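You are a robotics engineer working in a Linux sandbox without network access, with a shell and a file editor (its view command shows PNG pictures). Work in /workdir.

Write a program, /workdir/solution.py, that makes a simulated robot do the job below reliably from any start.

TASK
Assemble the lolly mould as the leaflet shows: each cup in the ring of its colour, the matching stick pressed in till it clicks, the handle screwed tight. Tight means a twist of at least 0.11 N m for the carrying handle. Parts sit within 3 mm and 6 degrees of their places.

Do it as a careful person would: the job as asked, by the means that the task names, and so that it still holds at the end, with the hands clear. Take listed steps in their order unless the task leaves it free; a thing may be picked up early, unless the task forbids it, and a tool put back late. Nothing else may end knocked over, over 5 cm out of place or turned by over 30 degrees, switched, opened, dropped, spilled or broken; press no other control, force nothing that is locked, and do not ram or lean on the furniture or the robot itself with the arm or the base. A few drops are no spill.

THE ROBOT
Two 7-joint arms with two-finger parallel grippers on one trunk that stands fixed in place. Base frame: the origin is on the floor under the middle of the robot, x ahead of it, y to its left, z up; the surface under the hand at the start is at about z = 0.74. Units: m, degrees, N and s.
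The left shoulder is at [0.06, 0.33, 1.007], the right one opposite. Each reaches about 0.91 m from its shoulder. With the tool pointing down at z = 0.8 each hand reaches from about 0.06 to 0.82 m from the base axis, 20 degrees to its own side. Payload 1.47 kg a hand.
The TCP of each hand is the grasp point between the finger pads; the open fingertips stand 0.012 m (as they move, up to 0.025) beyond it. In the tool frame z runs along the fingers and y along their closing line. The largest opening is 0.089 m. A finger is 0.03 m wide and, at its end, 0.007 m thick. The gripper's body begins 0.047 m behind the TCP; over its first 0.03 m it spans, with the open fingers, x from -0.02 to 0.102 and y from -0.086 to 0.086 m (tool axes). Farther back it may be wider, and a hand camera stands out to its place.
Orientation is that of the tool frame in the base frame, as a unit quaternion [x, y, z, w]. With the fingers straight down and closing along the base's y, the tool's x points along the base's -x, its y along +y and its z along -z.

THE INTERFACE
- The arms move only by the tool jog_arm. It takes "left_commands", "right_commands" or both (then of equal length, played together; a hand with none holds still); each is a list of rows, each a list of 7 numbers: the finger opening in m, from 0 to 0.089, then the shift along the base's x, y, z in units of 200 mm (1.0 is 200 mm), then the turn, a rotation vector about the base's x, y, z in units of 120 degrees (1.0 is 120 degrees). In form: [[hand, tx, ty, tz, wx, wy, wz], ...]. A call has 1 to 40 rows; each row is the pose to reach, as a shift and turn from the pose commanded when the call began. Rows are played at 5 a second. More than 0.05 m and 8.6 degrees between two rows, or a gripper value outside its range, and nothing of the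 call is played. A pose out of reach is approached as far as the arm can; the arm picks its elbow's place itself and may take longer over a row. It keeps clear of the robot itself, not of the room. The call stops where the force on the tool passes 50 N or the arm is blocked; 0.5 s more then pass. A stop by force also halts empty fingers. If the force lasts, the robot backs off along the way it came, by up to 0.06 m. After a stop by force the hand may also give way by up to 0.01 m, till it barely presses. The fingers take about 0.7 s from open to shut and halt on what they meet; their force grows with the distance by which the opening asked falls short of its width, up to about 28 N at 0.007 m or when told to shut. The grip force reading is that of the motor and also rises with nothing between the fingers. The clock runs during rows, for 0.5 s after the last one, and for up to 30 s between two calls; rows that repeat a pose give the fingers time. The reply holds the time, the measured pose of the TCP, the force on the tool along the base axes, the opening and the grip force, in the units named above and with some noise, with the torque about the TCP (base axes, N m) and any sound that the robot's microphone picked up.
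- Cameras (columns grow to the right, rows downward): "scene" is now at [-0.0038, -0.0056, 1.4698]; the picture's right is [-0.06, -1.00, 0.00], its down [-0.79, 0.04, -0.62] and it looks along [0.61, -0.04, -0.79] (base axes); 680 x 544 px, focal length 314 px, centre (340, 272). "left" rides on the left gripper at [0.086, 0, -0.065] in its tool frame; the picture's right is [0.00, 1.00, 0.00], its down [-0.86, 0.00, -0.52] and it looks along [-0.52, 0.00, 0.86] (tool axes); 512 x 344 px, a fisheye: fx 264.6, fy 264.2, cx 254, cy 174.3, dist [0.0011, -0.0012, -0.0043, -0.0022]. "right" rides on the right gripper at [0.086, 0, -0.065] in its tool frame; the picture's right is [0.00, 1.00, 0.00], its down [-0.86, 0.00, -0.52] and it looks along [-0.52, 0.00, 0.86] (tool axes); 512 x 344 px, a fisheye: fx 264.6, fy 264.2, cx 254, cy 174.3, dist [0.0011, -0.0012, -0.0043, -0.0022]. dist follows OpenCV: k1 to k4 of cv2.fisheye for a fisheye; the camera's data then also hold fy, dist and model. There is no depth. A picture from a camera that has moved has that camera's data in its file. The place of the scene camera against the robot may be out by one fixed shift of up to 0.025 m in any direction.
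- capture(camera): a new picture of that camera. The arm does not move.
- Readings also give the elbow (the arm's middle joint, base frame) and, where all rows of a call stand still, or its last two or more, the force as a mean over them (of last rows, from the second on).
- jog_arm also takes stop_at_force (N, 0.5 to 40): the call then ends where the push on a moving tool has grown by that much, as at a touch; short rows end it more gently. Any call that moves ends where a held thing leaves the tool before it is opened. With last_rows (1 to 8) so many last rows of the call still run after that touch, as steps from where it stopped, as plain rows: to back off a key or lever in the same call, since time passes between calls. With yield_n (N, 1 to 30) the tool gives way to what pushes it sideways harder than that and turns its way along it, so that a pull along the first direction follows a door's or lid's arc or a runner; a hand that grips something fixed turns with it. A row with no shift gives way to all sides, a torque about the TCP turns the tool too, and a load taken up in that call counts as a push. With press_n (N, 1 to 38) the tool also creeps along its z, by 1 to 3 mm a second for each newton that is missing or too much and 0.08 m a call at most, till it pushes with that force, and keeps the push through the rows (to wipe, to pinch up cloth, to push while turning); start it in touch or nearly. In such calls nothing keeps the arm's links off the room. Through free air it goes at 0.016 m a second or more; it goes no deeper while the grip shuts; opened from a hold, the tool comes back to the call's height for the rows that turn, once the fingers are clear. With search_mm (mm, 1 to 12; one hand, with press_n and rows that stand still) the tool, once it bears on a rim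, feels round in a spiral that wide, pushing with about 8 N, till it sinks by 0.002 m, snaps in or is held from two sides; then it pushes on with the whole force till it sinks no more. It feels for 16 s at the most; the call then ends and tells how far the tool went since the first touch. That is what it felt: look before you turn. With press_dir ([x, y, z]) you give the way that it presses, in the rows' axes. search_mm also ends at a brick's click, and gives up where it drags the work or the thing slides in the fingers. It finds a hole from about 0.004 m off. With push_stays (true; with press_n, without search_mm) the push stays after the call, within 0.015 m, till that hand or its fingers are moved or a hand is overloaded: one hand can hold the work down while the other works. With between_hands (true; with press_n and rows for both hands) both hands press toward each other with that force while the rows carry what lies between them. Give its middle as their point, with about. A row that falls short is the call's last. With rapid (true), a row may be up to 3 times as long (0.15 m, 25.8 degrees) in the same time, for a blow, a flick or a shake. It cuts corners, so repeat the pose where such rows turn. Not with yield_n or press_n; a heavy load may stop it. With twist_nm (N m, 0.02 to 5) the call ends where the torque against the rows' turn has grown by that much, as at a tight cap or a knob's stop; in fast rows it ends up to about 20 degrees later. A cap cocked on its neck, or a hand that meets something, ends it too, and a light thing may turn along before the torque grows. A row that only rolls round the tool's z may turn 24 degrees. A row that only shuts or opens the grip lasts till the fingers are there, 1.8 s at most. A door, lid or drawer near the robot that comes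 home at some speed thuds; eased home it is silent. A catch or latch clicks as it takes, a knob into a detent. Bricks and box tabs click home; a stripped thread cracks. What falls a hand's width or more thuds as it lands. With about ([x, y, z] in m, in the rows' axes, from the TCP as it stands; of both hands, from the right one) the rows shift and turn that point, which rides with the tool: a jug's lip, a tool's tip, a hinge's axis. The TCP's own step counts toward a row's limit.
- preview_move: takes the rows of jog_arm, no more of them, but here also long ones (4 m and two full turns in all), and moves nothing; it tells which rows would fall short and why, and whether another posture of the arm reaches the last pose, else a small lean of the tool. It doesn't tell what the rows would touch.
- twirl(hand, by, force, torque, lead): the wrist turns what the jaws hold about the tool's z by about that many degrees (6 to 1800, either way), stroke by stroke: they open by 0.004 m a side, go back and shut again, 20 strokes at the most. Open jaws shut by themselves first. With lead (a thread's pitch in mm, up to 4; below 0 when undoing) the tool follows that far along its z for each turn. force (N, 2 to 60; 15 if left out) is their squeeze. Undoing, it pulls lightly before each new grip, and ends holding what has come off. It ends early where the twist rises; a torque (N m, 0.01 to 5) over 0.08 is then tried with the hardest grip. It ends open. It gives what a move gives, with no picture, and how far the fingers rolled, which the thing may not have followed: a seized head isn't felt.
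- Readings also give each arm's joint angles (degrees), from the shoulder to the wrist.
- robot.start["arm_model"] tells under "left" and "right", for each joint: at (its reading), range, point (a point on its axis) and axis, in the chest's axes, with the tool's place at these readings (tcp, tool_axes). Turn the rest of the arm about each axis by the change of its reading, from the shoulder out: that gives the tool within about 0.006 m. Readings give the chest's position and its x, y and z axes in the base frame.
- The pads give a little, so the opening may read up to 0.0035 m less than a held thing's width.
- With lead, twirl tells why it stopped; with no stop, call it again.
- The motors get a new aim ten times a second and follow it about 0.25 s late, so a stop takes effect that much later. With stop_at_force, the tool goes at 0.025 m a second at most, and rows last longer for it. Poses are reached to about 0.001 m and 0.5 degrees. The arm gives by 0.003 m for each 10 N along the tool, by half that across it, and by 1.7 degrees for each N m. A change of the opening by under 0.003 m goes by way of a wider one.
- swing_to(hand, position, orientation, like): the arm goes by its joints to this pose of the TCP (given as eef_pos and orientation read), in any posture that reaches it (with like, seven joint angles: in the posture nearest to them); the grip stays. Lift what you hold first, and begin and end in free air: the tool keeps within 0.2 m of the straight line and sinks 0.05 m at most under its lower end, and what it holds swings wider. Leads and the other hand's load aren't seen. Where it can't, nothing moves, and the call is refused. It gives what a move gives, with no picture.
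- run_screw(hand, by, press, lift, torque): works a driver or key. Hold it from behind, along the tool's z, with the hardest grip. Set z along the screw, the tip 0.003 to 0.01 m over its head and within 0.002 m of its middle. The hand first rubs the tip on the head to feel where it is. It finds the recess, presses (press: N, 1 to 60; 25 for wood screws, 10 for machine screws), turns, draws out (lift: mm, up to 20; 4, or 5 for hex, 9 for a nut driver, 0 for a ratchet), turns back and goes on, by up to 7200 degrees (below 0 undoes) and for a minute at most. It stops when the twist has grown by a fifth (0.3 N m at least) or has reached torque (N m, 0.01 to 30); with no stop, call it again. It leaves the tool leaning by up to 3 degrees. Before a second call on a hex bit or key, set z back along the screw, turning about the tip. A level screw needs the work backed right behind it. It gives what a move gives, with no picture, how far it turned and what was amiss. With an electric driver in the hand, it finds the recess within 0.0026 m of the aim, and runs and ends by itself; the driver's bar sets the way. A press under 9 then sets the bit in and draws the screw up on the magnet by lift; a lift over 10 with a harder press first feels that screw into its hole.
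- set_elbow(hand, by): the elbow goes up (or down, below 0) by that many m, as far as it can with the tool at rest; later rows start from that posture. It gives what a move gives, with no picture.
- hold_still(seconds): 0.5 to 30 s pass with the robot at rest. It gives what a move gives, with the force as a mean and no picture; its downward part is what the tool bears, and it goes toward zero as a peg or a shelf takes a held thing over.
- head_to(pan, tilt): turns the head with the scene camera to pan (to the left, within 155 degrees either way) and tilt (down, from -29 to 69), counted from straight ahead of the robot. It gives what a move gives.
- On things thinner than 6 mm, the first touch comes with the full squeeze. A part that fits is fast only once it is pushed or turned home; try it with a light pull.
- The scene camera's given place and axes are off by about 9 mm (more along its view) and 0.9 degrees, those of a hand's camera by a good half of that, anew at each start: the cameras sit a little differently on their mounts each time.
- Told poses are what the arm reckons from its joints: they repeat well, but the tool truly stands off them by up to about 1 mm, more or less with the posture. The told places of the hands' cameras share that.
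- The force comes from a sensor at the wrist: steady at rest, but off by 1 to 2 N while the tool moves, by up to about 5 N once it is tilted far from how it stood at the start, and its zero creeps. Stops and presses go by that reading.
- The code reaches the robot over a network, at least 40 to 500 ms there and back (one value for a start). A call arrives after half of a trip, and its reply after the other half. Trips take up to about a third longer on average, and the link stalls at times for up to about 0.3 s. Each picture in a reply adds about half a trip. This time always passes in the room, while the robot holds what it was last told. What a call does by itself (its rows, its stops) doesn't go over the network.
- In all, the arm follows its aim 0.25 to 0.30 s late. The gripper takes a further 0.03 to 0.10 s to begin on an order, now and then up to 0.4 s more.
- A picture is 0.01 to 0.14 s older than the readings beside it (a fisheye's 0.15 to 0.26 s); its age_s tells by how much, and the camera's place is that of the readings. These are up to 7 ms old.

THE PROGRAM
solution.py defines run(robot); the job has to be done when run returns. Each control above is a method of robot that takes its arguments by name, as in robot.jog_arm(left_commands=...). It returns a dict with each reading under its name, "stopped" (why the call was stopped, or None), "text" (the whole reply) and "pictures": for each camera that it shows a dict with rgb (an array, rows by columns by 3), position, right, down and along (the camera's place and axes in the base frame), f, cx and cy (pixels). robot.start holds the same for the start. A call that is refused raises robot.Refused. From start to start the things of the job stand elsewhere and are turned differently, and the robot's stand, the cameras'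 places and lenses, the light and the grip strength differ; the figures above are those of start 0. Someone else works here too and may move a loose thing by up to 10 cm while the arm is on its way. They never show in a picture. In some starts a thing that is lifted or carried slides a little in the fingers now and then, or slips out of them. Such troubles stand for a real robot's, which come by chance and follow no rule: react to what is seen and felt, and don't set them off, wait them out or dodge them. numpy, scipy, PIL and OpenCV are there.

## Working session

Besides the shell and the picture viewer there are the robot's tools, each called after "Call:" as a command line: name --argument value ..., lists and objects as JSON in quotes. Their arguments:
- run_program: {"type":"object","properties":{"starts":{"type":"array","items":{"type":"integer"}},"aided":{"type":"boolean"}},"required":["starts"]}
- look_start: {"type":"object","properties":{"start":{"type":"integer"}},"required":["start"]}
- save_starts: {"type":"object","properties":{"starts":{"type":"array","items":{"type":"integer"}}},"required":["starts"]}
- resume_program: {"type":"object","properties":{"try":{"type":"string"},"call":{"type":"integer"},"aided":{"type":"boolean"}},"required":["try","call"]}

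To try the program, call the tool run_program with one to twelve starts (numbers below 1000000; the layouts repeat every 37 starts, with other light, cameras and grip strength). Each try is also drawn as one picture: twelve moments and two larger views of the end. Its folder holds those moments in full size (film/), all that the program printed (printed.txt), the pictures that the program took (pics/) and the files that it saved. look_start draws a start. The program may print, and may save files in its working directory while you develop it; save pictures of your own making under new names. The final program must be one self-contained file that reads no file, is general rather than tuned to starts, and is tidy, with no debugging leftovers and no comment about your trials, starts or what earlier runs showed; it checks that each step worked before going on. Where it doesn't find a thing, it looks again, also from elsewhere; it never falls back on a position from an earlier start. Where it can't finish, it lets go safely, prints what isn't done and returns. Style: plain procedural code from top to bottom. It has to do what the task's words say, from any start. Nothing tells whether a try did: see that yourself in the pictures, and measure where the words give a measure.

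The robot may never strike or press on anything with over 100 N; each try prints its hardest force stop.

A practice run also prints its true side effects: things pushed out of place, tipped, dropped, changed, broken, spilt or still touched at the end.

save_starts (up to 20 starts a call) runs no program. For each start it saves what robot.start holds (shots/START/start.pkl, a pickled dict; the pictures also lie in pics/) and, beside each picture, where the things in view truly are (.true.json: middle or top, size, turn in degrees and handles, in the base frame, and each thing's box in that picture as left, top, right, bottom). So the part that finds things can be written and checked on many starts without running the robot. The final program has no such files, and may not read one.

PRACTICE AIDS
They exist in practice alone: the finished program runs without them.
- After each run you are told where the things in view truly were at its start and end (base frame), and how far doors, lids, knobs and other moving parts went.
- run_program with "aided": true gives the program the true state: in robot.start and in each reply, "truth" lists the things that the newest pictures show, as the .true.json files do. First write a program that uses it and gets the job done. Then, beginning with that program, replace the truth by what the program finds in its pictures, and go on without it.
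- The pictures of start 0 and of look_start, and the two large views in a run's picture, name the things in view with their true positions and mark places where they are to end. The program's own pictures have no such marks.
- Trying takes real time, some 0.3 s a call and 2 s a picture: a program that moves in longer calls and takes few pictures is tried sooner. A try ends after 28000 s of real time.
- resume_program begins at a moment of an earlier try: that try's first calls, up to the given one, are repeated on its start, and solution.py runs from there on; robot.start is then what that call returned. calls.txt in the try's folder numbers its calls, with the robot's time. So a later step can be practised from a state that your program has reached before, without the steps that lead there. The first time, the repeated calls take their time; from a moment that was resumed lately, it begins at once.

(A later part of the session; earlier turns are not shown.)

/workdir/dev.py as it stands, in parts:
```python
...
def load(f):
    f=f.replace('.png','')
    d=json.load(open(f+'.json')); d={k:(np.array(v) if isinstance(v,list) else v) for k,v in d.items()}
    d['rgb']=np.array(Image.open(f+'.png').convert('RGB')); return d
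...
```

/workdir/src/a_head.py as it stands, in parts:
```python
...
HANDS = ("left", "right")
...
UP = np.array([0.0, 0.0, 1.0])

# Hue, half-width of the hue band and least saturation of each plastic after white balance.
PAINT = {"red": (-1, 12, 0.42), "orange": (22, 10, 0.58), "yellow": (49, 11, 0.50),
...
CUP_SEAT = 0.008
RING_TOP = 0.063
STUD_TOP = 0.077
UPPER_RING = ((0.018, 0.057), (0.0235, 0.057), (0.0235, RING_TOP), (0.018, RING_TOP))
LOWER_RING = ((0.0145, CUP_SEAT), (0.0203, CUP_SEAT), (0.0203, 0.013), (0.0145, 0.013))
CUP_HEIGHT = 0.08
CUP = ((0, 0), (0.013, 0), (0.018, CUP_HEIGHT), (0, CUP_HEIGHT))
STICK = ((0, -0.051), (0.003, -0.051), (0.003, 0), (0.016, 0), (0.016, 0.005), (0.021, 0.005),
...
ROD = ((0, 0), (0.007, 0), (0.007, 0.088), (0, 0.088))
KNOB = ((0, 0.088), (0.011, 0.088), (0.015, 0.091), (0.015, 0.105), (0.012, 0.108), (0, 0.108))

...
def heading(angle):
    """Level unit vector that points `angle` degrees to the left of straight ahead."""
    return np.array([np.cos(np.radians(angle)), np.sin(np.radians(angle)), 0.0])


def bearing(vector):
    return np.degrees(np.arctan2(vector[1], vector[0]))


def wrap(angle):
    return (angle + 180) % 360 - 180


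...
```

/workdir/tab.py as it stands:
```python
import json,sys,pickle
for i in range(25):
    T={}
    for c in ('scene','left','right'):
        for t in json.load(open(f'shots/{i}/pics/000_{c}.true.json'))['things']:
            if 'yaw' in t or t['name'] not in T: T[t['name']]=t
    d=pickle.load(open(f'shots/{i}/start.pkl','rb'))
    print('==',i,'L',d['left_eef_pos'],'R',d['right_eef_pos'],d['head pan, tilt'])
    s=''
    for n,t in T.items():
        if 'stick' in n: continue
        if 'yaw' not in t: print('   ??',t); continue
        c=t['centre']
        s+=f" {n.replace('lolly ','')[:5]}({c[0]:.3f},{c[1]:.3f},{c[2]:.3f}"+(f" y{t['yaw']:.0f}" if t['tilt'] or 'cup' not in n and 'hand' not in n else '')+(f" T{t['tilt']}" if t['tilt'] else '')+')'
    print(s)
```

```bash
cd /workdir; python - <<'E'
s=open('src/a_head.py').read()
s=s.replace("((0.018, 0.057), (0.0235, 0.057), (0.0235, RING_TOP), (0.018, RING_TOP))","((0.0177, 0.0582), (0.0234, 0.0582), (0.0234, RING_TOP), (0.0177, RING_TOP))")
s=s.replace("((0.0145, CUP_SEAT), (0.0203, CUP_SEAT), (0.0203, 0.013), (0.0145, 0.013))","((0.0148, CUP_SEAT), (0.0204, CUP_SEAT), (0.0204, 0.0118), (0.0148, 0.0118))")
s=s.replace("CUP = ((0, 0), (0.013, 0), (0.018, CUP_HEIGHT), (0, CUP_HEIGHT))","CUP = ((0, 0), (0.0129, 0), (0.0177, CUP_HEIGHT), (0, CUP_HEIGHT))")
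s=s.replace("KNOB = ((0, 0.088), (0.011, 0.088), (0.015, 0.091), (0.015, 0.105), (0.012, 0.108), (0, 0.108))","KNOB = ((0, 0.088), (0.012, 0.088), (0.0148, 0.091), (0.0148, 0.105), (0.012, 0.108), (0, 0.108))")
open('src/a_head.py','w').write(s)
E
python m3.py | grep -v '^    \['; python tab.py | grep -v '??' | grep -v == | cut -c1-400 | sed -n 10,25p
```

```text
1.0549228191375732 [-0.0014 -0.0004 -0.0001  0.0013  0.0023 -0.0013 -0.01   -0.0028 -0.0029  0.0003  0.0015  0.0059 -0.0033  0.003   0.0054  0.0092 -0.0065  0.0057
 -0.008 ]
stand at [ 0.6355 -0.0204  0.7479] axis [ 0.0023 -0.0013  1.    ] sup 0.67 
     0s1:-0.08mm/-0.12px(361/413) 0s3:+0.27mm/+0.38px(268/417) 0v0:+0.03mm/+0.03px(2014/2393) 0v1:-0.17mm/-0.21px(1797/2367) 0v2:+0.07mm/+0.08px(2758/3176) 0v3:-0.10mm/-0.13px(1374/1903) 1s1:-0.07mm/-0.07px(253/386) 1s3:+0.29mm/+0.35px(245/379) 1v0:+0.11mm/+0.11px(1386/2166) 1v1:-0.06mm/-0.07px(1553/2319) 1v2:+0.05mm/+0.05px(1903/2988) 1v3:-0.19mm/-0.24px(1064/1801)
79.9235177297178
blue cup at [0.5905 0.1335 0.7476] axis [ 0.0004 -0.0007  1.    ] sup 0.79 
     0s1:-0.12mm/-0.13px(340/366) 0v1:-0.30mm/-0.30px(43/91) 0v2:-0.33mm/-0.42px(156/156)
orange cup at [0.4248 0.     0.7395] axis [-0.0007  0.0017  1.    ] sup 0.84 
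     0s1:+0.05mm/+0.07px(333/334) 0v1:-0.17mm/-0.22px(69/81) 0v2:-0.32mm/-0.54px(133/139)
yellow stick at [ 0.5506 -0.2239  0.8101] axis [-0.0002 -0.0001  1.    ] sup 0.38 
     0s5:-0.05mm/-0.08px(20/20) 0s7:-0.02mm/-0.02px(43/147) 0s8:+0.27mm/+0.52px(20/20) 0s9:+0.46mm/+0.61px(10/10) 0v10:+0.36mm/+0.47px(6/6) 0v3:+1.22mm/+1.37px(28/107) 0v5:-0.31mm/-0.47px(102/130) 0v6:-0.37mm/-0.55px(128/173) 0v8:+0.33mm/+0.64px(10/12) 0v9:-0.00mm/-0.00px(33/33)
green stick at [ 0.6101 -0.287   0.81  ] axis [-0.0001 -0.0005  1.    ] sup 0.45 
     0s1:+0.78mm/+1.10px(9/254) 0s5:+0.11mm/+0.13px(24/24) 0s7:-0.23mm/-0.40px(85/170) 0s8:+0.11mm/+0.19px(24/24) 0s9:+0.17mm/+0.23px(18/18) 0v10:-0.11mm/-0.19px(15/15) 0v3:+0.15mm/+0.21px(72/122) 0v5:-0.14mm/-0.19px(132/153) 0v6:-0.25mm/-0.27px(133/192) 0v8:+0.07mm/+0.10px(13/13) 0v9:+0.11mm/+0.17px(32/33)
handle at [ 0.4579 -0.1332  0.7395] axis [-0.001   0.0007  1.    ] sup 0.68 
     0s1:+0.36mm/+0.52px(16/16) 0s2:+0.01mm/+0.01px(73/76) 0s3:-0.32mm/-0.45px(16/16) 0v1:+0.14mm/+0.20px(33/46) 0v2:-0.31mm/-0.50px(27/66) 0v3:-0.00mm/-0.01px(79/81) 0v4:-0.32mm/-0.45px(48/48) 1s1:-0.08mm/-0.11px(362/450) 1v1:-0.29mm/-0.32px(62/65)
 stand(0.627,0.077,0.787 y-156) red c(0.773,0.391,0.789) orang(0.595,0.326,0.789) yello(0.501,0.231,0.788) green(0.680,0.349,0.789) blue (0.485,0.017,0.788) purpl(0.420,0.149,0.756 y-91 T87) carry(0.428,-0.174,0.752 y62 T85) dryin(0.628,-0.158,0.779 y-90) white(0.632,0.067,0.744 y-90)
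 stand(0.656,-0.018,0.787 y-99) red c(0.428,0.124,0.755 y-90 T87) orang(0.617,0.271,0.789) yello(0.661,0.189,0.788) green(0.754,0.379,0.789) blue (0.441,-0.023,0.780) purpl(0.388,0.177,0.780) carry(0.810,-0.118,0.794) dryin(0.636,-0.205,0.779 y-90) white(0.641,0.020,0.744 y-90)
 stand(0.692,0.011,0.787 y-90) red c(0.541,0.032,0.788) orang(0.792,0.187,0.788) yello(0.702,0.212,0.788) green(0.484,0.173,0.780) blue (0.488,0.306,0.755 y-87 T87) purpl(0.548,0.179,0.788) carry(0.813,-0.225,0.802)
 stand(0.633,-0.041,0.787 y-92) red c(0.489,0.000,0.788) orang(0.542,0.170,0.788) yello(0.837,-0.100,0.755 y-73 T87) green(0.647,0.119,0.788) blue (0.488,0.087,0.788) purpl(0.760,0.171,0.788) carry(0.515,-0.171,0.802) dryin(0.621,-0.265,0.779 y-92) white(0.633,-0.041,0.744 y-92)
 stand(0.651,-0.168,0.787 y-87) red c(0.479,-0.221,0.788) orang(0.500,0.155,0.789) yello(0.731,0.077,0.789) green(0.752,0.161,0.789) blue (0.410,-0.017,0.756 y75 T87) purpl(0.477,0.071,0.789) carry(0.769,-0.420,0.802) dryin(0.616,-0.360,0.779 y-90) white(0.622,-0.135,0.744 y-90)
 stand(0.729,-0.006,0.787 y-179) red c(0.544,0.121,0.788) orang(0.656,0.289,0.789) yello(0.470,0.135,0.780) green(0.728,0.313,0.789) blue (0.484,-0.066,0.780) purpl(0.776,0.226,0.789) carry(0.556,0.020,0.802) white(0.691,0.020,0.744 y-90)
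 stand(0.670,-0.125,0.786 y-69) red c(0.708,0.116,0.788) orang(0.556,0.206,0.788) yello(0.737,0.040,0.788) green(0.574,0.093,0.788) blue (0.523,-0.159,0.788) purpl(0.637,0.185,0.788) carry(0.524,-0.393,0.802)
 stand(0.635,0.042,0.787 y151) red c(0.734,0.203,0.788) orang(0.480,0.198,0.780) yello(0.759,-0.105,0.788) green(0.583,0.308,0.789) blue (0.678,0.311,0.789) purpl(0.757,0.305,0.789) carry(0.817,-0.084,0.802) white(0.676,0.014,0.744 y-88)
 stand(0.457,-0.092,0.785 y-176 T5) red c(0.649,0.055,0.788) orang(0.498,0.060,0.788) yello(0.654,-0.131,0.788) green(0.490,0.215,0.789) blue (0.723,0.122,0.789) purpl(0.528,0.129,0.789) carry(0.723,-0.416,0.802) dryin(0.636,-0.305,0.779 y-90) white(0.641,-0.080,0.744 y-90)
 stand(0.716,-0.089,0.787 y5) red c(0.631,0.063,0.788) orang(0.690,0.120,0.789) yello(0.455,0.081,0.780) green(0.793,0.090,0.788) blue (0.539,0.234,0.789) purpl(0.803,0.248,0.789) carry(0.901,-0.300,0.751 y-58 T85) white(0.691,-0.080,0.744 y-90)
 stand(0.582,-0.013,0.787 y-99) red c(0.715,0.147,0.788) orang(0.486,0.132,0.788) yello(0.762,0.293,0.789) green(0.487,0.190,0.789) blue (0.846,-0.087,0.756 y83 T87) purpl(0.784,0.059,0.788) carry(0.798,-0.295,0.802) dryin(0.636,-0.255,0.779 y-90) white(0.641,-0.030,0.744 y-90)
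 stand(0.566,0.084,0.787 y-170) red c(0.665,0.314,0.789) orang(0.718,0.118,0.788) yello(0.786,0.287,0.789) green(0.640,0.228,0.788) blue (0.794,0.022,0.788) purpl(0.457,0.290,0.780) carry(0.657,-0.061,0.802) white(0.691,0.070,0.744 y-90)
 stand(0.684,0.036,0.787 y127) red c(0.451,-0.033,0.780) orang(0.486,0.335,0.789) yello(0.528,0.126,0.788) green(0.745,0.326,0.789) blue (0.433,0.162,0.780) purpl(0.503,0.234,0.789) carry(0.818,-0.166,0.794) white(0.641,0.020,0.744 y-90)
 stand(0.690,-0.051,0.787 y37) red c(0.572,0.262,0.789) orang(0.455,0.242,0.780) yello(0.490,0.102,0.780) green(0.620,0.204,0.789) blue (0.490,-0.206,0.780) purpl(0.754,0.120,0.788) carry(0.563,-0.387,0.802) dryin(0.672,-0.262,0.779 y-90)
 stand(0.632,0.002,0.786 y-90) red c(0.429,-0.007,0.756 y-76 T87) orang(0.625,0.262,0.788) yello(0.681,0.178,0.788) green(0.696,0.302,0.788) blue (0.434,0.086,0.780) purpl(0.492,0.170,0.788) carry(0.420,-0.268,0.752 y-121 T85) dryin(0.626,-0.223,0.779 y-90) white(0.632,0.002,0.744 y-90)
 stand(0.626,0.013,0.787 y-78) red c(0.497,0.163,0.788) orang(0.437,0.280,0.780) yello(0.608,0.271,0.789) green(0.783,0.203,0.788) blue (0.545,0.227,0.789) purpl(0.771,0.349,0.789) carry(0.633,-0.309,0.802) white(0.641,0.020,0.744 y-90)
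```

View /workdir/start0/pics/000_scene.png

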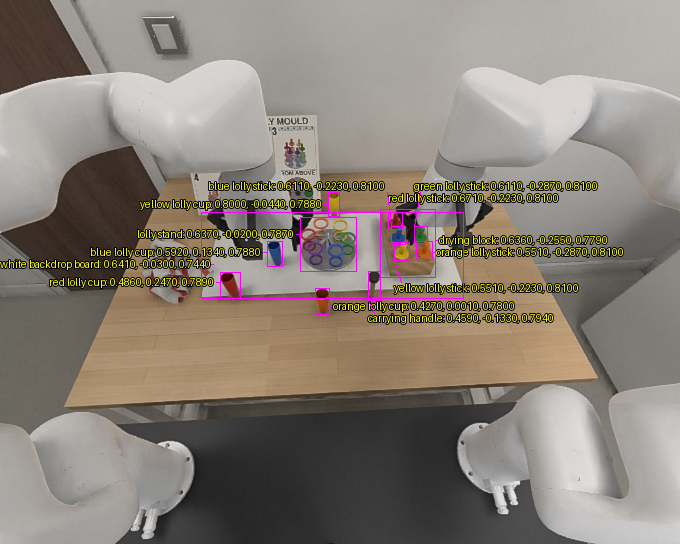

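```bash
cd /workdir; python - <<'E'
import pickle,numpy as np
for i in (0,2,3,4,15,7):
    s=pickle.load(open(f'shots/{i}/start.pkl','rb'))
    for h,y in(('left',.33),('right',-.33)):
        p=s[h+'_eef_pos']; print(i,h,p,s[h+'_orientation'],round(np.degrees(np.arctan2(p[1]-y,p[0]-.06))),s[h+'_joint angles'],s.get(h+" joints allow a turn about the tool's z of"))
print(s.keys()); print(s['arm_model']['left']); print({k:v for k,v in s['pictures']['left'].items() if k!='rgb'})
E
cat pr.sh; ls runs; head -c 1500 runs/008_start0/calls.txt; grep -n "allow a turn" runs/*/printed.txt | head -5
```

```text
0 left [0.3812, 0.0891, 1.065] [0.0, 1.0, 0.0, 0.0] -37 [49.7, -15.4, -11.1, 116.5, -3.0, 78.7, -140.4] None
0 right [0.4033, -0.2271, 1.0447] [0.0, 1.0, 0.0, 0.001] 17 [77.2, -37.5, -45.4, 125.8, -25.9, 83.3, -138.4] None
2 left [0.4296, 0.173, 1.0483] [-0.001, 1.0, 0.0, 0.0] -23 [39.5, -15.7, -14.4, 119.2, -4.0, 76.0, -153.4] None
2 right [0.3302, -0.6261, 1.0505] [-0.001, 1.0, -0.001, 0.0] -48 [-56.1, -15.5, 7.4, 119.1, 2.0, 76.2, 130.5] None
3 left [0.421, 0.1913, 1.079] [0.001, 1.0, -0.001, 0.0] -21 [38.3, -18.5, -14.4, 116.7, -4.5, 81.3, -154.8] None
3 right [0.3553, -0.6006, 1.069] [-0.001, 1.0, 0.0, 0.0] -43 [-52.2, -15.4, 8.4, 116.0, 2.2, 79.3, 135.4] None
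4 left [0.3859, 0.0699, 1.0761] [-0.001, 1.0, 0.0, 0.0] -39 [39.9, -12.0, -1.2, 111.7, -0.3, 80.3, -141.1] None
4 right [0.4807, -0.3522, 0.9983] [-0.001, 1.0, 0.0, 0.0] -3 [75.7, -32.1, -65.8, 121.2, -30.1, 75.3, -158.1] None
15 left [0.4905, 0.6153, 1.001] [0.0, 1.0, 0.001, 0.001] 34 [-13.5, 8.3, -21.5, 101.9, 3.2, 70.2, 144.2] None
15 right [0.3046, -0.6472, 1.0563] [0.0, 1.0, 0.0, 0.0] -52 [-41.9, -15.5, -9.1, 118.1, -2.5, 77.3, 129.8] None
7 left [0.3533, 0.169, 1.1039] [0.0, 1.0, 0.0, 0.0] -29 [61.2, -30.5, -23.2, 120.0, -11.6, 88.5, -138.8] None
7 right [0.3964, -0.2379, 1.0569] [-0.001, 1.0, 0.001, 0.001] 15 [75.6, -39.6, -43.5, 125.2, -26.1, 86.0, -138.8] None
dict_keys(['stopped', 'text', 'clock', 'left_eef_pos', 'left_orientation', 'left_wrist_force', 'left_wrist_torque', 'left_finger_gap', 'left_gripper_force', 'left_joint angles', 'left_elbow', 'right_eef_pos', 'right_orientation', 'right_wrist_force', 'right_wrist_torque', 'right_finger_gap', 'right_gripper_force', 'right_joint angles', 'right_elbow', 'chest position', 'chest axes', 'head pan, tilt', 'pictures', 'arm_model'])
{'at': [61.16, -30.49, -23.24, 119.98, -11.56, 88.47, -138.83], 'range': [[-175.0, 175.0], [-116.0, 118.0], [-175.0, 175.0], [-3.0, 181.0], [-175.0, 175.0], [-95.0, 178.0], [-175.0, 175.0]], 'point': [[0.06, 0.33, 0.0], [0.06, 0.33, 0.0], [-0.0117, 0.4602, 0.2525], [0.0265, 0.4338, 0.277], [0.296, 0.2188, 0.3437], [0.296, 0.2188, 0.3437], [0.3532, 0.1688, 0.2467]], 'axis': [[0.0, 0.0, -1.0], [0.8759, 0.4824, 0.0], [0.2448, -0.4444, -0.8618], [0.6408, 0.7412, -0.2002], [-0.7526, 0.6579, 0.0269], [0.6582, 0.7529, 0.0001], [0.0, -0.0002, 1.0]], 'slides': [False, False, False, False, False, False, False], 'tcp': [0.3532, 0.1688, 0.0969], 'tool_axes': [[-1.0, -0.0001, 0.0], [-0.0001, 1.0, 0.0002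], [0.0, 0.0002, -1.0]]}
{'position': array([0.2659, 0.1685, 1.1684]), 'right': array([-1.e-03,  1.e+00,  8.e-04]), 'down': array([8.564e-01, 4.000e-04, 5.163e-01]), 'along': array([ 0.5163,  0.0012, -0.8564]), 'f': 264.6, 'cx': 254.0, 'cy': 174.3, 'fy': 264.2, 'dist': array([ 0.0011, -0.0012, -0.0043, -0.0022]), 'model': 'fisheye', 'age_s': 0.242}
#!/bin/bash
for d in $(ls -d runs/* | tail -${1:-1}); do echo $d; sed -E 's/(left|right)_mean force: \[[^]]*\]//g; s/the commanded pose now.*//' $d/printed.txt | grep -vE '^(left_|chest|head|right_e|right_o|right_j)' | cut -c1-${2:-330}; done
003_start17
004_start0
005_start0
006_start0
007_start0
007_start17
008_start0
1 2.9 s jog_arm
2 7.2 s jog_arm
3 7.4 s capture
4 9.5 s jog_arm
5 11.2 s jog_arm
6 13.2 s jog_arm
7 13.5 s capture
8 15.7 s jog_arm
9 17.0 s jog_arm
10 17.3 s capture
11 19.7 s jog_arm
12 20.0 s capture
13 23.0 s jog_arm
14 24.5 s jog_arm
15 26.5 s jog_arm
16 28.6 s jog_arm
17 30.6 s jog_arm
18 30.9 s capture
19 33.0 s jog_arm
20 37.2 s jog_arm
21 37.5 s capture
22 57.4 s twirl
23 57.7 s capture
24 118.7 s twirl
25 119.0 s capture
26 169.7 s twirl
27 169.9 s capture
28 171.4 s hold_still
29 174.8 s jog_arm
30 176.3 s jog_arm
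31 177.8 s jog_arm
32 178.1 s capture
33 179.5 s jog_arm
34 180.9 s jog_arm
35 182.2 s jog_arm
36 183.7 s jog_arm
37 184.9 s jog_arm
38 186.3 s jog_arm
39 187.6 s jog_arm
40 189.1 s jog_arm
41 190.3 s jog_arm
42 191.8 s jog_arm
43 193.0 s jog_arm
44 194.4 s jog_arm
45 195.7 s jog_arm
46 197.1 s jog_arm
47 198.4 s jog_arm
48 199.8 s jog_arm
49 201.1 s jog_arm
50 202.5 s jog_arm
51 203.8 s jog_arm
52 205.2 s jog_arm
53 206.4 s jog_arm
54 207.9 s jog_arm
55 209.2 s jog_arm
56 210.6 s jog_arm
57 212.0 s jog_arm
58 213.4 s jog_arm
59 214.7 s jog_arm
60 216.1 s jog_arm
61 216.4 s capture
62 217.8 s jog_arm
63 219.3 s jog_arm
64 230.9 s twirl
65 231.2 s capture
runs/004_start0/printed.txt:20:right joints allow a turn about the tool's z of: [360.0, -60.0]
runs/004_start0/printed.txt:24:['stopped', 'text', 'clock', 'left_eef_pos', 'left_orientation', 'left_wrist_force', 'left_wrist_torque', 'left_finger_gap', 'left_gripper_force', 'left_joint angles', 'left_elbow', 'right_eef_pos', 'right_orientation', 'right_wrist_force', 'right_wrist_torque', 'right_finger_gap', 'right_gripper_force', 'right_joint angles', 'right_elbow', "right joints allow a turn about the tool's z of", 'chest position', 'chest axes', 'head pan, tilt', 'truth', 'pictures'] []
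runs/004_start0/printed.txt:42:left joints allow a turn about the tool's z of: [40.0, -360.0]
runs/004_start0/printed.txt:46:['stopped', 'text', 'clock', 'left_eef_pos', 'left_orientation', 'left_wrist_force', 'left_wrist_torque', 'left_finger_gap', 'left_gripper_force', 'left_joint angles', 'left_elbow', 'right_eef_pos', 'right_orientation', 'right_wrist_force', 'right_wrist_torque', 'right_finger_gap', 'right_gripper_force', 'right_joint angles', 'right_elbow', "left joints allow a turn about the tool's z of", 'chest position', 'chest axes', 'head pan, tilt', 'truth', 'pictures'] []
runs/004_start0/printed.txt:65:left joints allow a turn about the tool's z of: [30.0, -340.0]
```

```bash
cd /workdir; cat > src/d_motion.py <<'E'
# ---------------------------------------------------------------- moving the hands
# A stance is (x, y, z, swing, lean): the TCP, the bearing of the hand's camera side, and how far
# the fingers point that way instead of straight down. The closing line is always level.

def tool_pose(stance):
    out, lean = heading(stance[3]), np.radians(stance[4])
    x = np.cos(lean) * out + np.sin(lean) * UP
    z = np.sin(lean) * out - np.cos(lean) * UP
    return np.array(stance[:3], float), np.column_stack([x, np.cross(z, x), z])


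def hand_pose(job, hand):
    readings = job["readings"]
    return (np.array(readings[hand + "_eef_pos"], float),
            Rotation.from_quat(readings[hand + "_orientation"]).as_matrix())


def outward(hand, point):
    """Bearing of a point from that hand's shoulder; the last joint is mid-range at this swing."""
    return bearing(point[:3] - SHOULDER[hand])


def hand_stance(job, hand):
    point, axes = hand_pose(job, hand)
    roll = job["readings"][hand + "_joint angles"][6] * np.sign(SHOULDER[hand][1])
    near = outward(hand, point) + roll
    swing = near + wrap(bearing(axes[:, 1]) + 90 - near)
    return np.r_[point, swing, np.degrees(np.arctan2(axes[2, 0], -axes[2, 2]))]


def at_height(stance, z):
    return np.r_[stance[:2], z, stance[3:]]


def raised(stance, by):
    return at_height(stance, stance[2] + by)


def spare_reach(hand, stance):
    """How far the arm is from being stretched or folded up at this stance."""
    point, axes = tool_pose(stance)
    wrist = point - WRIST_BACK * axes[:, 2] - SHOULDER[hand]
    ahead = wrist @ axes[:, 2]
    stretch = np.hypot(ahead, np.linalg.norm(wrist - ahead * axes[:, 2]) - WRIST_ASIDE)
    return min(LONGEST_STRETCH - stretch, np.hypot(*wrist[:2]) - NEAREST_WRIST)


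def call(job, control, **arguments):
    reply = control(**arguments)
    job["readings"].update(reply)
    return reply


def rows_to(job, hand, stances):
    point, axes = hand_pose(job, hand)
    return [[job["opening"][hand], *(goal[0] - point) / 0.2,
             *Rotation.from_matrix(goal[1] @ axes.T).as_rotvec(degrees=True) / 120]
            for goal in map(tool_pose, stances)]


def path(start, stops, step):
    """Stances, one for each row, along straight lines from `start` through the stops."""
    stances = []
    for stop in stops:
        change = stop - start
        count = int(max(np.linalg.norm(change[:3]) / step, np.hypot(*change[3:]) / 7.8)) + 1
        stances += [start + change * (k + 1) / count for k in range(count)]
        start = stop
    return stances


def move(job, routes, step=0.04, rest=1, **limits):
    """Take hands through their stops. Returns the last reply, with the texts of all calls."""
    paths = {hand: path(hand_stance(job, hand), stops, step) for hand, stops in routes.items()}
    length = max(map(len, paths.values())) + rest
    paths = {hand: way + way[-1:] * (length - len(way)) for hand, way in paths.items()}
    text = ""
    for first in range(0, length, 22):
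        rows = {hand + "_commands": rows_to(job, hand, way[first:first + 22])
                for hand, way in paths.items()}
        reply = call(job, job["robot"].jog_arm, **rows, **limits)
        text += reply["text"]
        if reply["stopped"]:
            break
    return {**reply, "text": text}


def set_fingers(job, hand, opening):
    """Open or shut the fingers where they are, and return the gap that they reach."""
    job["opening"][hand] = opening
    reply = call(job, job["robot"].jog_arm, **{hand + "_commands": [[opening] + [0] * 6] * 2})
    return reply[hand + "_finger_gap"]


def over_the_top(job, hand, stance):
    """The stops that take a hand to a stance by way of the travelling height."""
    start = hand_stance(job, hand)
    stops = [at_height(end, max(end[2], TRAVEL_Z)) for end in (start, stance)]
    return [stop for stop, end in zip(stops, (start, stance)) if stop[2] > end[2] + 0.005] + [stance]


def parked(hand):
    point = np.array([0.33, 0.6 * np.sign(SHOULDER[hand][1]), 1.05])
    return np.r_[point, outward(hand, point), 0]


def travel(job, hand, stance):
    """Bring one hand to a stance in free air, with the other one out of its way."""
    other = HANDS[1 - HANDS.index(hand)]
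    if np.linalg.norm(hand_pose(job, other)[0] - parked(other)[:3]) > 0.05:
        move(job, {other: over_the_top(job, other, parked(other))}, rest=0)
    return move(job, {hand: over_the_top(job, hand, stance)})


def vantage(hand, point, turn, lean, z):
    """A stance at height z, within reach, from which the hand's camera sees the point."""
    swing = outward(hand, point) + turn
    back = (z + 0.08 - point[2]) * np.tan(np.radians(lean - 36)) + 0.086 * np.cos(np.radians(lean))
    stance = np.r_[(point - back * heading(swing))[:2], z, swing, lean]
    toward = heading(outward(hand, stance))[:2] * (1 if np.hypot(*(stance[:2] - SHOULDER[hand][:2])) < 0.45 else -1)
    while spare_reach(hand, at_height(stance, max(z, TRAVEL_Z))) < 0.01:
        stance[:2] += 0.01 * toward
    return stance


E
python - <<'E'
s=open('/workdir/src/a_head.py').read()
s=s.replace('''# Hue, half-width''','''SHOULDER = {"left": np.array([0.06, 0.33, 1.007]), "right": np.array([0.06, -0.33, 1.007])}
WRIST_BACK = 0.247  # from the TCP to the wrist's bend, along the tool
WRIST_ASIDE = 0.076
LONGEST_STRETCH = 0.64
NEAREST_WRIST = 0.24
TRAVEL_Z = 1.0

# Hue, half-width''')
open('/workdir/src/a_head.py','w').write(s)
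E
cat > e4.py <<'E'
def run(robot):
    job={"robot":robot,"readings":dict(robot.start),"opening":{h:0.089 for h in HANDS}}
    T={}
    def cap(h):
        r=robot.capture(camera=h)
        t=r['truth']; t=t['things'] if isinstance(t,dict) else t
        for a in t: T[a['name']]=a
    def log(r,hs):
        for h in hs: print(r['clock'],h,hand_stance(job,h).round(3),r[h+'_joint angles'],r['stopped'])
    for x,lean,ys in ((0.44,25,(0.11,0.33)),(0.62,40,(0.33,0.11))):
        for y in ys:
            r=move(job,{"left":[np.array([x,y,TRAVEL_Z,0,lean])],"right":[np.array([x,y-0.44,TRAVEL_Z,0,lean])]}); log(r,HANDS)
            cap('left');cap('right')
    c=np.array(T['lolly stand']['centre'])
    for h in HANDS:
        for k,(turn,lean) in enumerate(((-80,10),(0,55),(80,10))):
            s=vantage(h,c,turn,lean,0.94)
            r=travel(job,h,s) if k==0 else move(job,{h:[s]})
            print('aim',s.round(3)); log(r,[h]); cap(h)
    json.dump(T,open('truth.json','w'))
E
(echo "import json"; cat src/a_head.py src/b_vision.py src/d_motion.py e4.py) > solution.py
```

```text
(no output)
```

Call:
run_program --starts '[1,2,4,7,8,11,12,13,17,18,21,23]' --aided true

```text
start 1: the program ran to its end; ended at 55 s after 27 calls; force stops 0; side effects: none; picture: runs/009_start1/film.png
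truly, at the start (base frame, m): lolly stand middle [0.672, 0.027, 0.786], turned -171.0 degrees; red lolly cup middle [0.473, 0.088, 0.755], turned 104.0 degrees; orange lolly cup middle [0.509, 0.2, 0.78], turned -6.0 degrees; yellow lolly cup middle [0.728, 0.197, 0.788], turned -90.0 degrees; green lolly cup middle [0.813, 0.273, 0.788], turned -95.0 degrees; blue lolly cup middle [0.738, 0.314, 0.788], turned -91.0 degrees; purple lolly cup middle [0.479, -0.01, 0.756], turned 96.0 degrees; red lolly stick middle [0.715, -0.189, 0.81], turned -91.0 degrees; orange lolly stick middle [0.594, -0.251, 0.81], turned -91.0 degrees; yellow lolly stick middle [0.595, -0.187, 0.81], turned -91.0 degrees; green lolly stick middle [0.654, -0.252, 0.81], turned -91.0 degrees; blue lolly stick middle [0.655, -0.188, 0.81], turned -91.0 degrees; purple lolly stick middle [0.714, -0.253, 0.81], turned -91.0 degrees; carrying handle middle [0.805, -0.218, 0.802], turned -177.0 degrees; drying block middle [0.679, -0.22, 0.779], turned -91.0 degrees; white backdrop board middle [0.687, 0.005, 0.744], turned -91.0 degrees
truly, at the end (base frame, m): lolly stand middle [0.672, 0.027, 0.786], turned -171.0 degrees; red lolly cup middle [0.473, 0.088, 0.755], turned 104.0 degrees; orange lolly cup middle [0.509, 0.2, 0.78], turned -6.0 degrees; yellow lolly cup middle [0.728, 0.197, 0.788], turned -90.0 degrees; green lolly cup middle [0.813, 0.273, 0.788], turned -95.0 degrees; blue lolly cup middle [0.738, 0.314, 0.788], turned -91.0 degrees; purple lolly cup middle [0.479, -0.01, 0.756], turned 96.0 degrees; red lolly stick middle [0.715, -0.189, 0.81], turned -91.0 degrees; orange lolly stick middle [0.594, -0.251, 0.81], turned -91.0 degrees; yellow lolly stick middle [0.595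, -0.187, 0.81], turned -91.0 degrees; green lolly stick middle [0.654, -0.252, 0.81], turned -91.0 degrees; blue lolly stick middle [0.655, -0.188, 0.81], turned -91.0 degrees; purple lolly stick middle [0.714, -0.253, 0.81], turned -91.0 degrees; carrying handle middle [0.805, -0.218, 0.802], turned -177.0 degrees; white backdrop board middle [0.687, 0.005, 0.744], turned -91.0 degrees; drying block middle [0.679, -0.22, 0.779], turned -91.0 degrees
6.5 left [ 0.439  0.11   1.    -0.161 24.958] [7.7, -23.7, 25.7, 140.5, -4.9, 40.0, 36.4] None
6.5 right [ 0.44  -0.33   1.     0.497 24.959] [26.2, -40.5, -24.4, 152.2, -25.4, 42.6, 18.7] None
9.6 left [ 0.44   0.33   1.    -0.286 24.957] [3.9, -37.2, -3.6, 153.2, -4.1, 39.1, 2.9] None
9.6 right [ 0.44  -0.11   1.    -0.025 24.958] [35.0, -20.8, 0.3, 139.5, -21.0, 42.6, 48.6] None
12.7 left [ 6.2000e-01  3.3000e-01  1.0000e+00 -3.9000e-02  4.0133e+01] [5.5, -3.9, -5.6, 134.4, -1.1, 9.4, 0.8] None
12.7 right [ 0.621 -0.11   1.    -0.108 39.878] [25.6, 4.7, -2.7, 120.1, -40.1, 22.5, 56.1] None
16.6 left [ 0.62   0.111  1.     0.108 39.77 ] [11.5, 4.6, 11.7, 120.1, -42.0, 23.3, 57.3] None
16.6 right [ 0.619 -0.33   1.    -0.108 39.878] [17.1, -4.3, -17.5, 134.4, -4.8, 9.8, 3.7] None
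aim [ 6.4600e-01  8.0000e-03  9.4000e-01 -1.0634e+02  1.0000e+01]
25.5 left [ 6.46000e-01  7.00000e-03  9.41000e-01 -1.06241e+02  1.00030e+01] [8.3, 44.9, 30.2, 62.5, -11.5, 74.5, -73.2] None
aim [  0.556   0.085   0.94  -26.34   55.   ]
29.4 left [  0.556   0.085   0.94  -26.481  55.082] [-39.9, 43.1, 87.7, 138.4, 53.1, -48.6, -72.4] None
aim [ 0.671  0.059  0.94  53.66  10.   ]
35.7 left [ 0.672  0.058  0.94  53.621 10.061] [59.6, 61.0, -70.7, 59.4, 47.0, 85.0, 59.4] None
aim [ 6.4700e-01 -1.9000e-02  9.4000e-01 -4.9744e+01  1.0000e+01]
45.5 right [ 6.4700e-01 -1.9000e-02  9.4000e-01 -4.9617e+01  9.9150e+00] [27.6, 40.3, 5.9, 64.9, -14.1, 73.8, 85.5] None
aim [ 5.6000e-01 -3.8000e-02  9.4000e-01  3.0256e+01  5.5000e+01]
49.5 right [ 5.6000e-01 -3.9000e-02  9.4000e-01  2.9963e+01  5.5008e+01] [8.1, 10.0, 20.5, 118.0, -166.1, 2.3, 162.3] None
aim [6.20000e-01 2.80000e-02 9.40000e-01 1.10256e+02 1.00000e+01]
54.9 right [6.20000e-01 2.90000e-02 9.40000e-01 1.10517e+02 9.89400e+00] [-5.4, 62.6, 75.3, 61.8, -50.9, 85.8, -57.7] None

start 2: the program ran to its end; ended at 47 s after 27 calls; force stops 0; side effects: none; picture: runs/009_start2/film.png
truly, at the start (base frame, m): lolly stand middle [0.499, -0.065, 0.787], turned 164.0 degrees; red lolly cup middle [0.837, -0.061, 0.78], turned -63.0 degrees; orange lolly cup middle [0.703, 0.137, 0.788], turned -84.0 degrees; yellow lolly cup middle [0.777, 0.12, 0.788], turned 66.0 degrees; green lolly cup middle [0.683, 0.018, 0.788], turned -141.0 degrees; blue lolly cup middle [0.76, 0.326, 0.789], turned -123.0 degrees; purple lolly cup middle [0.487, 0.231, 0.789], turned 150.0 degrees; red lolly stick middle [0.671, -0.223, 0.81], turned -90.0 degrees; orange lolly stick middle [0.551, -0.287, 0.81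], turned -90.0 degrees; yellow lolly stick middle [0.551, -0.223, 0.81], turned -90.0 degrees; green lolly stick middle [0.611, -0.287, 0.81], turned -90.0 degrees; blue lolly stick middle [0.611, -0.223, 0.81], turned -90.0 degrees; purple lolly stick middle [0.671, -0.287, 0.81], turned -90.0 degrees; carrying handle middle [0.568, -0.347, 0.802], turned -55.0 degrees; white backdrop board middle [0.641, -0.03, 0.744], turned -90.0 degrees; tea towel middle [0.585, 0.447, 0.761], its own corners [[0.703, 0.467, 0.741], [0.576, 0.521, 0.741], [0.517, 0.38, 0.741], [0.544, 0.336, 0.74]], 22% lying open
truly, at the end (base frame, m): lolly stand middle [0.499, -0.065, 0.787], turned 164.0 degrees; red lolly cup middle [0.837, -0.061, 0.78], turned -63.0 degrees; orange lolly cup middle [0.703, 0.137, 0.788], turned -84.0 degrees; yellow lolly cup middle [0.777, 0.12, 0.788], turned 66.0 degrees; green lolly cup middle [0.683, 0.018, 0.788], turned -141.0 degrees; blue lolly cup middle [0.76, 0.326, 0.789], turned -123.0 degrees; purple lolly cup middle [0.487, 0.231, 0.789], turned 150.0 degrees; red lolly stick middle [0.671, -0.223, 0.81], turned -90.0 degrees; orange lolly stick middle [0.551, -0.287, 0.81], turned -90.0 degrees; yellow lolly stick middle [0.551, -0.223, 0.81], turned -90.0 degrees; green lolly stick middle [0.611, -0.287, 0.81], turned -90.0 degrees; blue lolly stick middle [0.611, -0.223, 0.81], turned -90.0 degrees; purple lolly stick middle [0.671, -0.287, 0.81], turned -90.0 degrees; carrying handle middle [0.568, -0.347, 0.802], turned -55.0 degrees; white backdrop board middle [0.641, -0.03, 0.744], turned -90.0 degrees; drying block middle [0.636, -0.255, 0.779], turned -90.0 degrees
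6.4 left [ 0.44  0.11  1.   -0.05 25.07] [7.5, -23.7, 25.8, 140.5, -5.1, 39.8, 36.6] None
6.4 right [ 0.44  -0.331  1.001  0.162 25.07 ] [1.7, -37.1, -1.8, 152.9, -1.3, 39.1, 0.8] None
8.8 left [ 0.44   0.33   1.    -0.149 25.07 ] [3.8, -37.2, -3.5, 153.2, -4.2, 38.9, 3.0] None
8.8 right [ 0.44  -0.109  1.    -0.025 24.958] [4.2, -24.0, 29.0, 140.2, -3.1, 40.0, 35.2] None
11.6 left [ 6.2000e-01  3.2900e-01  1.0020e+00 -9.0000e-03  3.9731e+01] [5.7, -4.2, -5.6, 134.0, -0.5, 10.4, 0.5] None
11.6 right [ 6.2000e-01 -1.1000e-01  1.0000e+00  3.9000e-02  3.9731e+01] [-11.0, 5.8, 34.8, 119.6, -45.8, 24.6, 59.5] None
14.6 left [ 0.62   0.112  0.999 -0.069 39.77 ] [11.5, 4.8, 11.5, 120.2, -42.4, 23.1, 57.4] None
14.6 right [ 0.62  -0.329  1.    -0.079 40.24 ] [-16.1, -4.1, 16.5, 134.5, 3.4, 9.3, -2.4] None
aim [ 4.8400e-01 -9.0000e-02  9.4000e-01 -1.2198e+02  1.0000e+01]
23.0 left [ 4.84000e-01 -9.00000e-02  9.40000e-01 -1.21883e+02  1.02160e+01] [16.0, 27.4, 31.5, 90.3, -4.4, 63.7, -75.7] None
aim [ 4.030e-01  2.200e-02  9.400e-01 -4.198e+01  5.500e+01]
26.3 left [ 4.0300e-01  2.2000e-02  9.4000e-01 -4.1830e+01  5.5055e+01] [-2.5, -19.0, 50.6, 144.9, 149.8, 8.8, -135.6] None
aim [ 0.522 -0.047  0.94  38.02  10.   ]
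30.5 left [ 0.522 -0.047  0.94  37.966 10.087] [-84.6, -58.7, 95.7, 87.0, 50.8, 80.1, 49.8] None
aim [  0.518  -0.087   0.94  -48.883  10.   ]
40.6 right [  0.517  -0.087   0.94  -48.687   9.711] [-17.3, 14.8, 53.2, 110.4, -24.5, 61.7, 95.5] None
aim [ 0.448 -0.096  0.94  31.117 55.   ]
43.9 right [ 0.448 -0.096  0.94  31.032 55.158] [-42.9, -21.1, 61.5, 163.8, -36.7, -38.4, 38.2] None
aim [ 4.89000e-01 -3.80000e-02  9.40000e-01  1.11117e+02  1.00000e+01]
47.2 right [ 4.88000e-01 -3.80000e-02  9.40000e-01  1.11421e+02  9.87000e+00] [25.7, 42.1, 7.5, 61.5, -175.1, -74.8, 98.6] None

start 4: the program ran to its end; ended at 46 s after 27 calls; force stops 0; side effects: none; picture: runs/009_start4/film.png
truly, at the start (base frame, m): lolly stand middle [0.64, -0.09, 0.787], turned 134.0 degrees; red lolly cup middle [0.65, 0.12, 0.788], turned -11.0 degrees; orange lolly cup middle [0.523, 0.167, 0.789], turned -6.0 degrees; yellow lolly cup middle [0.806, 0.038, 0.788], turned 26.0 degrees; green lolly cup middle [0.575, 0.226, 0.789], turned 169.0 degrees; blue lolly cup middle [0.581, 0.15, 0.789], turned -151.0 degrees; purple lolly cup middle [0.727, 0.178, 0.789], turned -6.0 degrees; red lolly stick middle [0.706, -0.283, 0.81], turned -91.0 degrees; orange lolly stick middle [0.585, -0.346, 0.81], turned -91.0 degrees; yellow lolly stick middle [0.586, -0.282, 0.81], turned -91.0 degrees; green lolly stick middle [0.645, -0.346, 0.81], turned -91.0 degrees; blue lolly stick middle [0.646, -0.283, 0.81], turned -91.0 degrees; purple lolly stick middle [0.705, -0.347, 0.81], turned -91.0 degrees; carrying handle middle [0.807, -0.18, 0.802], turned -29.0 degrees; drying block middle [0.671, -0.315, 0.779], turned -91.0 degrees; white backdrop board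 middle [0.678, -0.09, 0.744], turned -91.0 degrees
truly, at the end (base frame, m): lolly stand middle [0.64, -0.09, 0.787], turned 134.0 degrees; red lolly cup middle [0.65, 0.12, 0.788], turned -11.0 degrees; orange lolly cup middle [0.523, 0.167, 0.789], turned -6.0 degrees; yellow lolly cup middle [0.806, 0.038, 0.788], turned 26.0 degrees; green lolly cup middle [0.575, 0.226, 0.789], turned 169.0 degrees; blue lolly cup middle [0.581, 0.15, 0.789], turned -151.0 degrees; purple lolly cup middle [0.727, 0.178, 0.789], turned -6.0 degrees; red lolly stick middle [0.706, -0.283, 0.81], turned -91.0 degrees; orange lolly stick middle [0.585, -0.346, 0.81], turned -91.0 degrees; yellow lolly stick middle [0.586, -0.282, 0.81], turned -91.0 degrees; green lolly stick middle [0.645, -0.346, 0.81], turned -91.0 degrees; blue lolly stick middle [0.646, -0.283, 0.81], turned -91.0 degrees; purple lolly stick middle [0.705, -0.347, 0.81], turned -91.0 degrees; carrying handle middle [0.807, -0.18, 0.802], turned -29.0 degrees; white backdrop board middle [0.678, -0.09, 0.744], turned -91.0 degrees; drying block middle [0.671, -0.315, 0.779], turned -91.0 degrees
6.3 left [ 0.44   0.11   1.     0.075 25.07 ] [4.6, -24.1, 28.7, 140.3, -3.8, 40.0, 35.6] None
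6.3 right [ 0.44  -0.33   1.     0.336 25.07 ] [15.3, -38.3, -14.6, 152.9, -15.0, 40.0, 10.9] None
9.0 left [ 4.400e-01  3.300e-01  1.000e+00 -2.500e-02  2.507e+01] [2.1, -37.3, -2.0, 153.3, -1.8, 38.9, 1.3] None
9.0 right [ 0.44  -0.11   0.999 -0.    24.958] [20.3, -21.7, 14.0, 140.2, -13.3, 40.8, 42.9] None
11.4 left [ 0.621  0.33   0.999 -0.108 39.77 ] [2.7, -3.8, -2.7, 134.1, -0.5, 9.9, 0.3] None
11.4 right [ 0.62  -0.11   1.    -0.186 39.878] [9.6, 4.9, 13.8, 119.8, -43.1, 23.7, 58.3] None
14.1 left [ 0.62   0.11   1.     0.147 40.133] [9.2, 4.7, 14.1, 120.2, -43.3, 23.3, 58.4] None
14.1 right [ 6.1900e-01 -3.3000e-01  1.0000e+00 -2.9000e-02  3.9986e+01] [2.5, -4.1, -2.4, 134.5, 0.3, 9.6, -0.2] None
aim [ 5.8000e-01 -7.9000e-02  9.4000e-01 -1.1591e+02  1.0000e+01]
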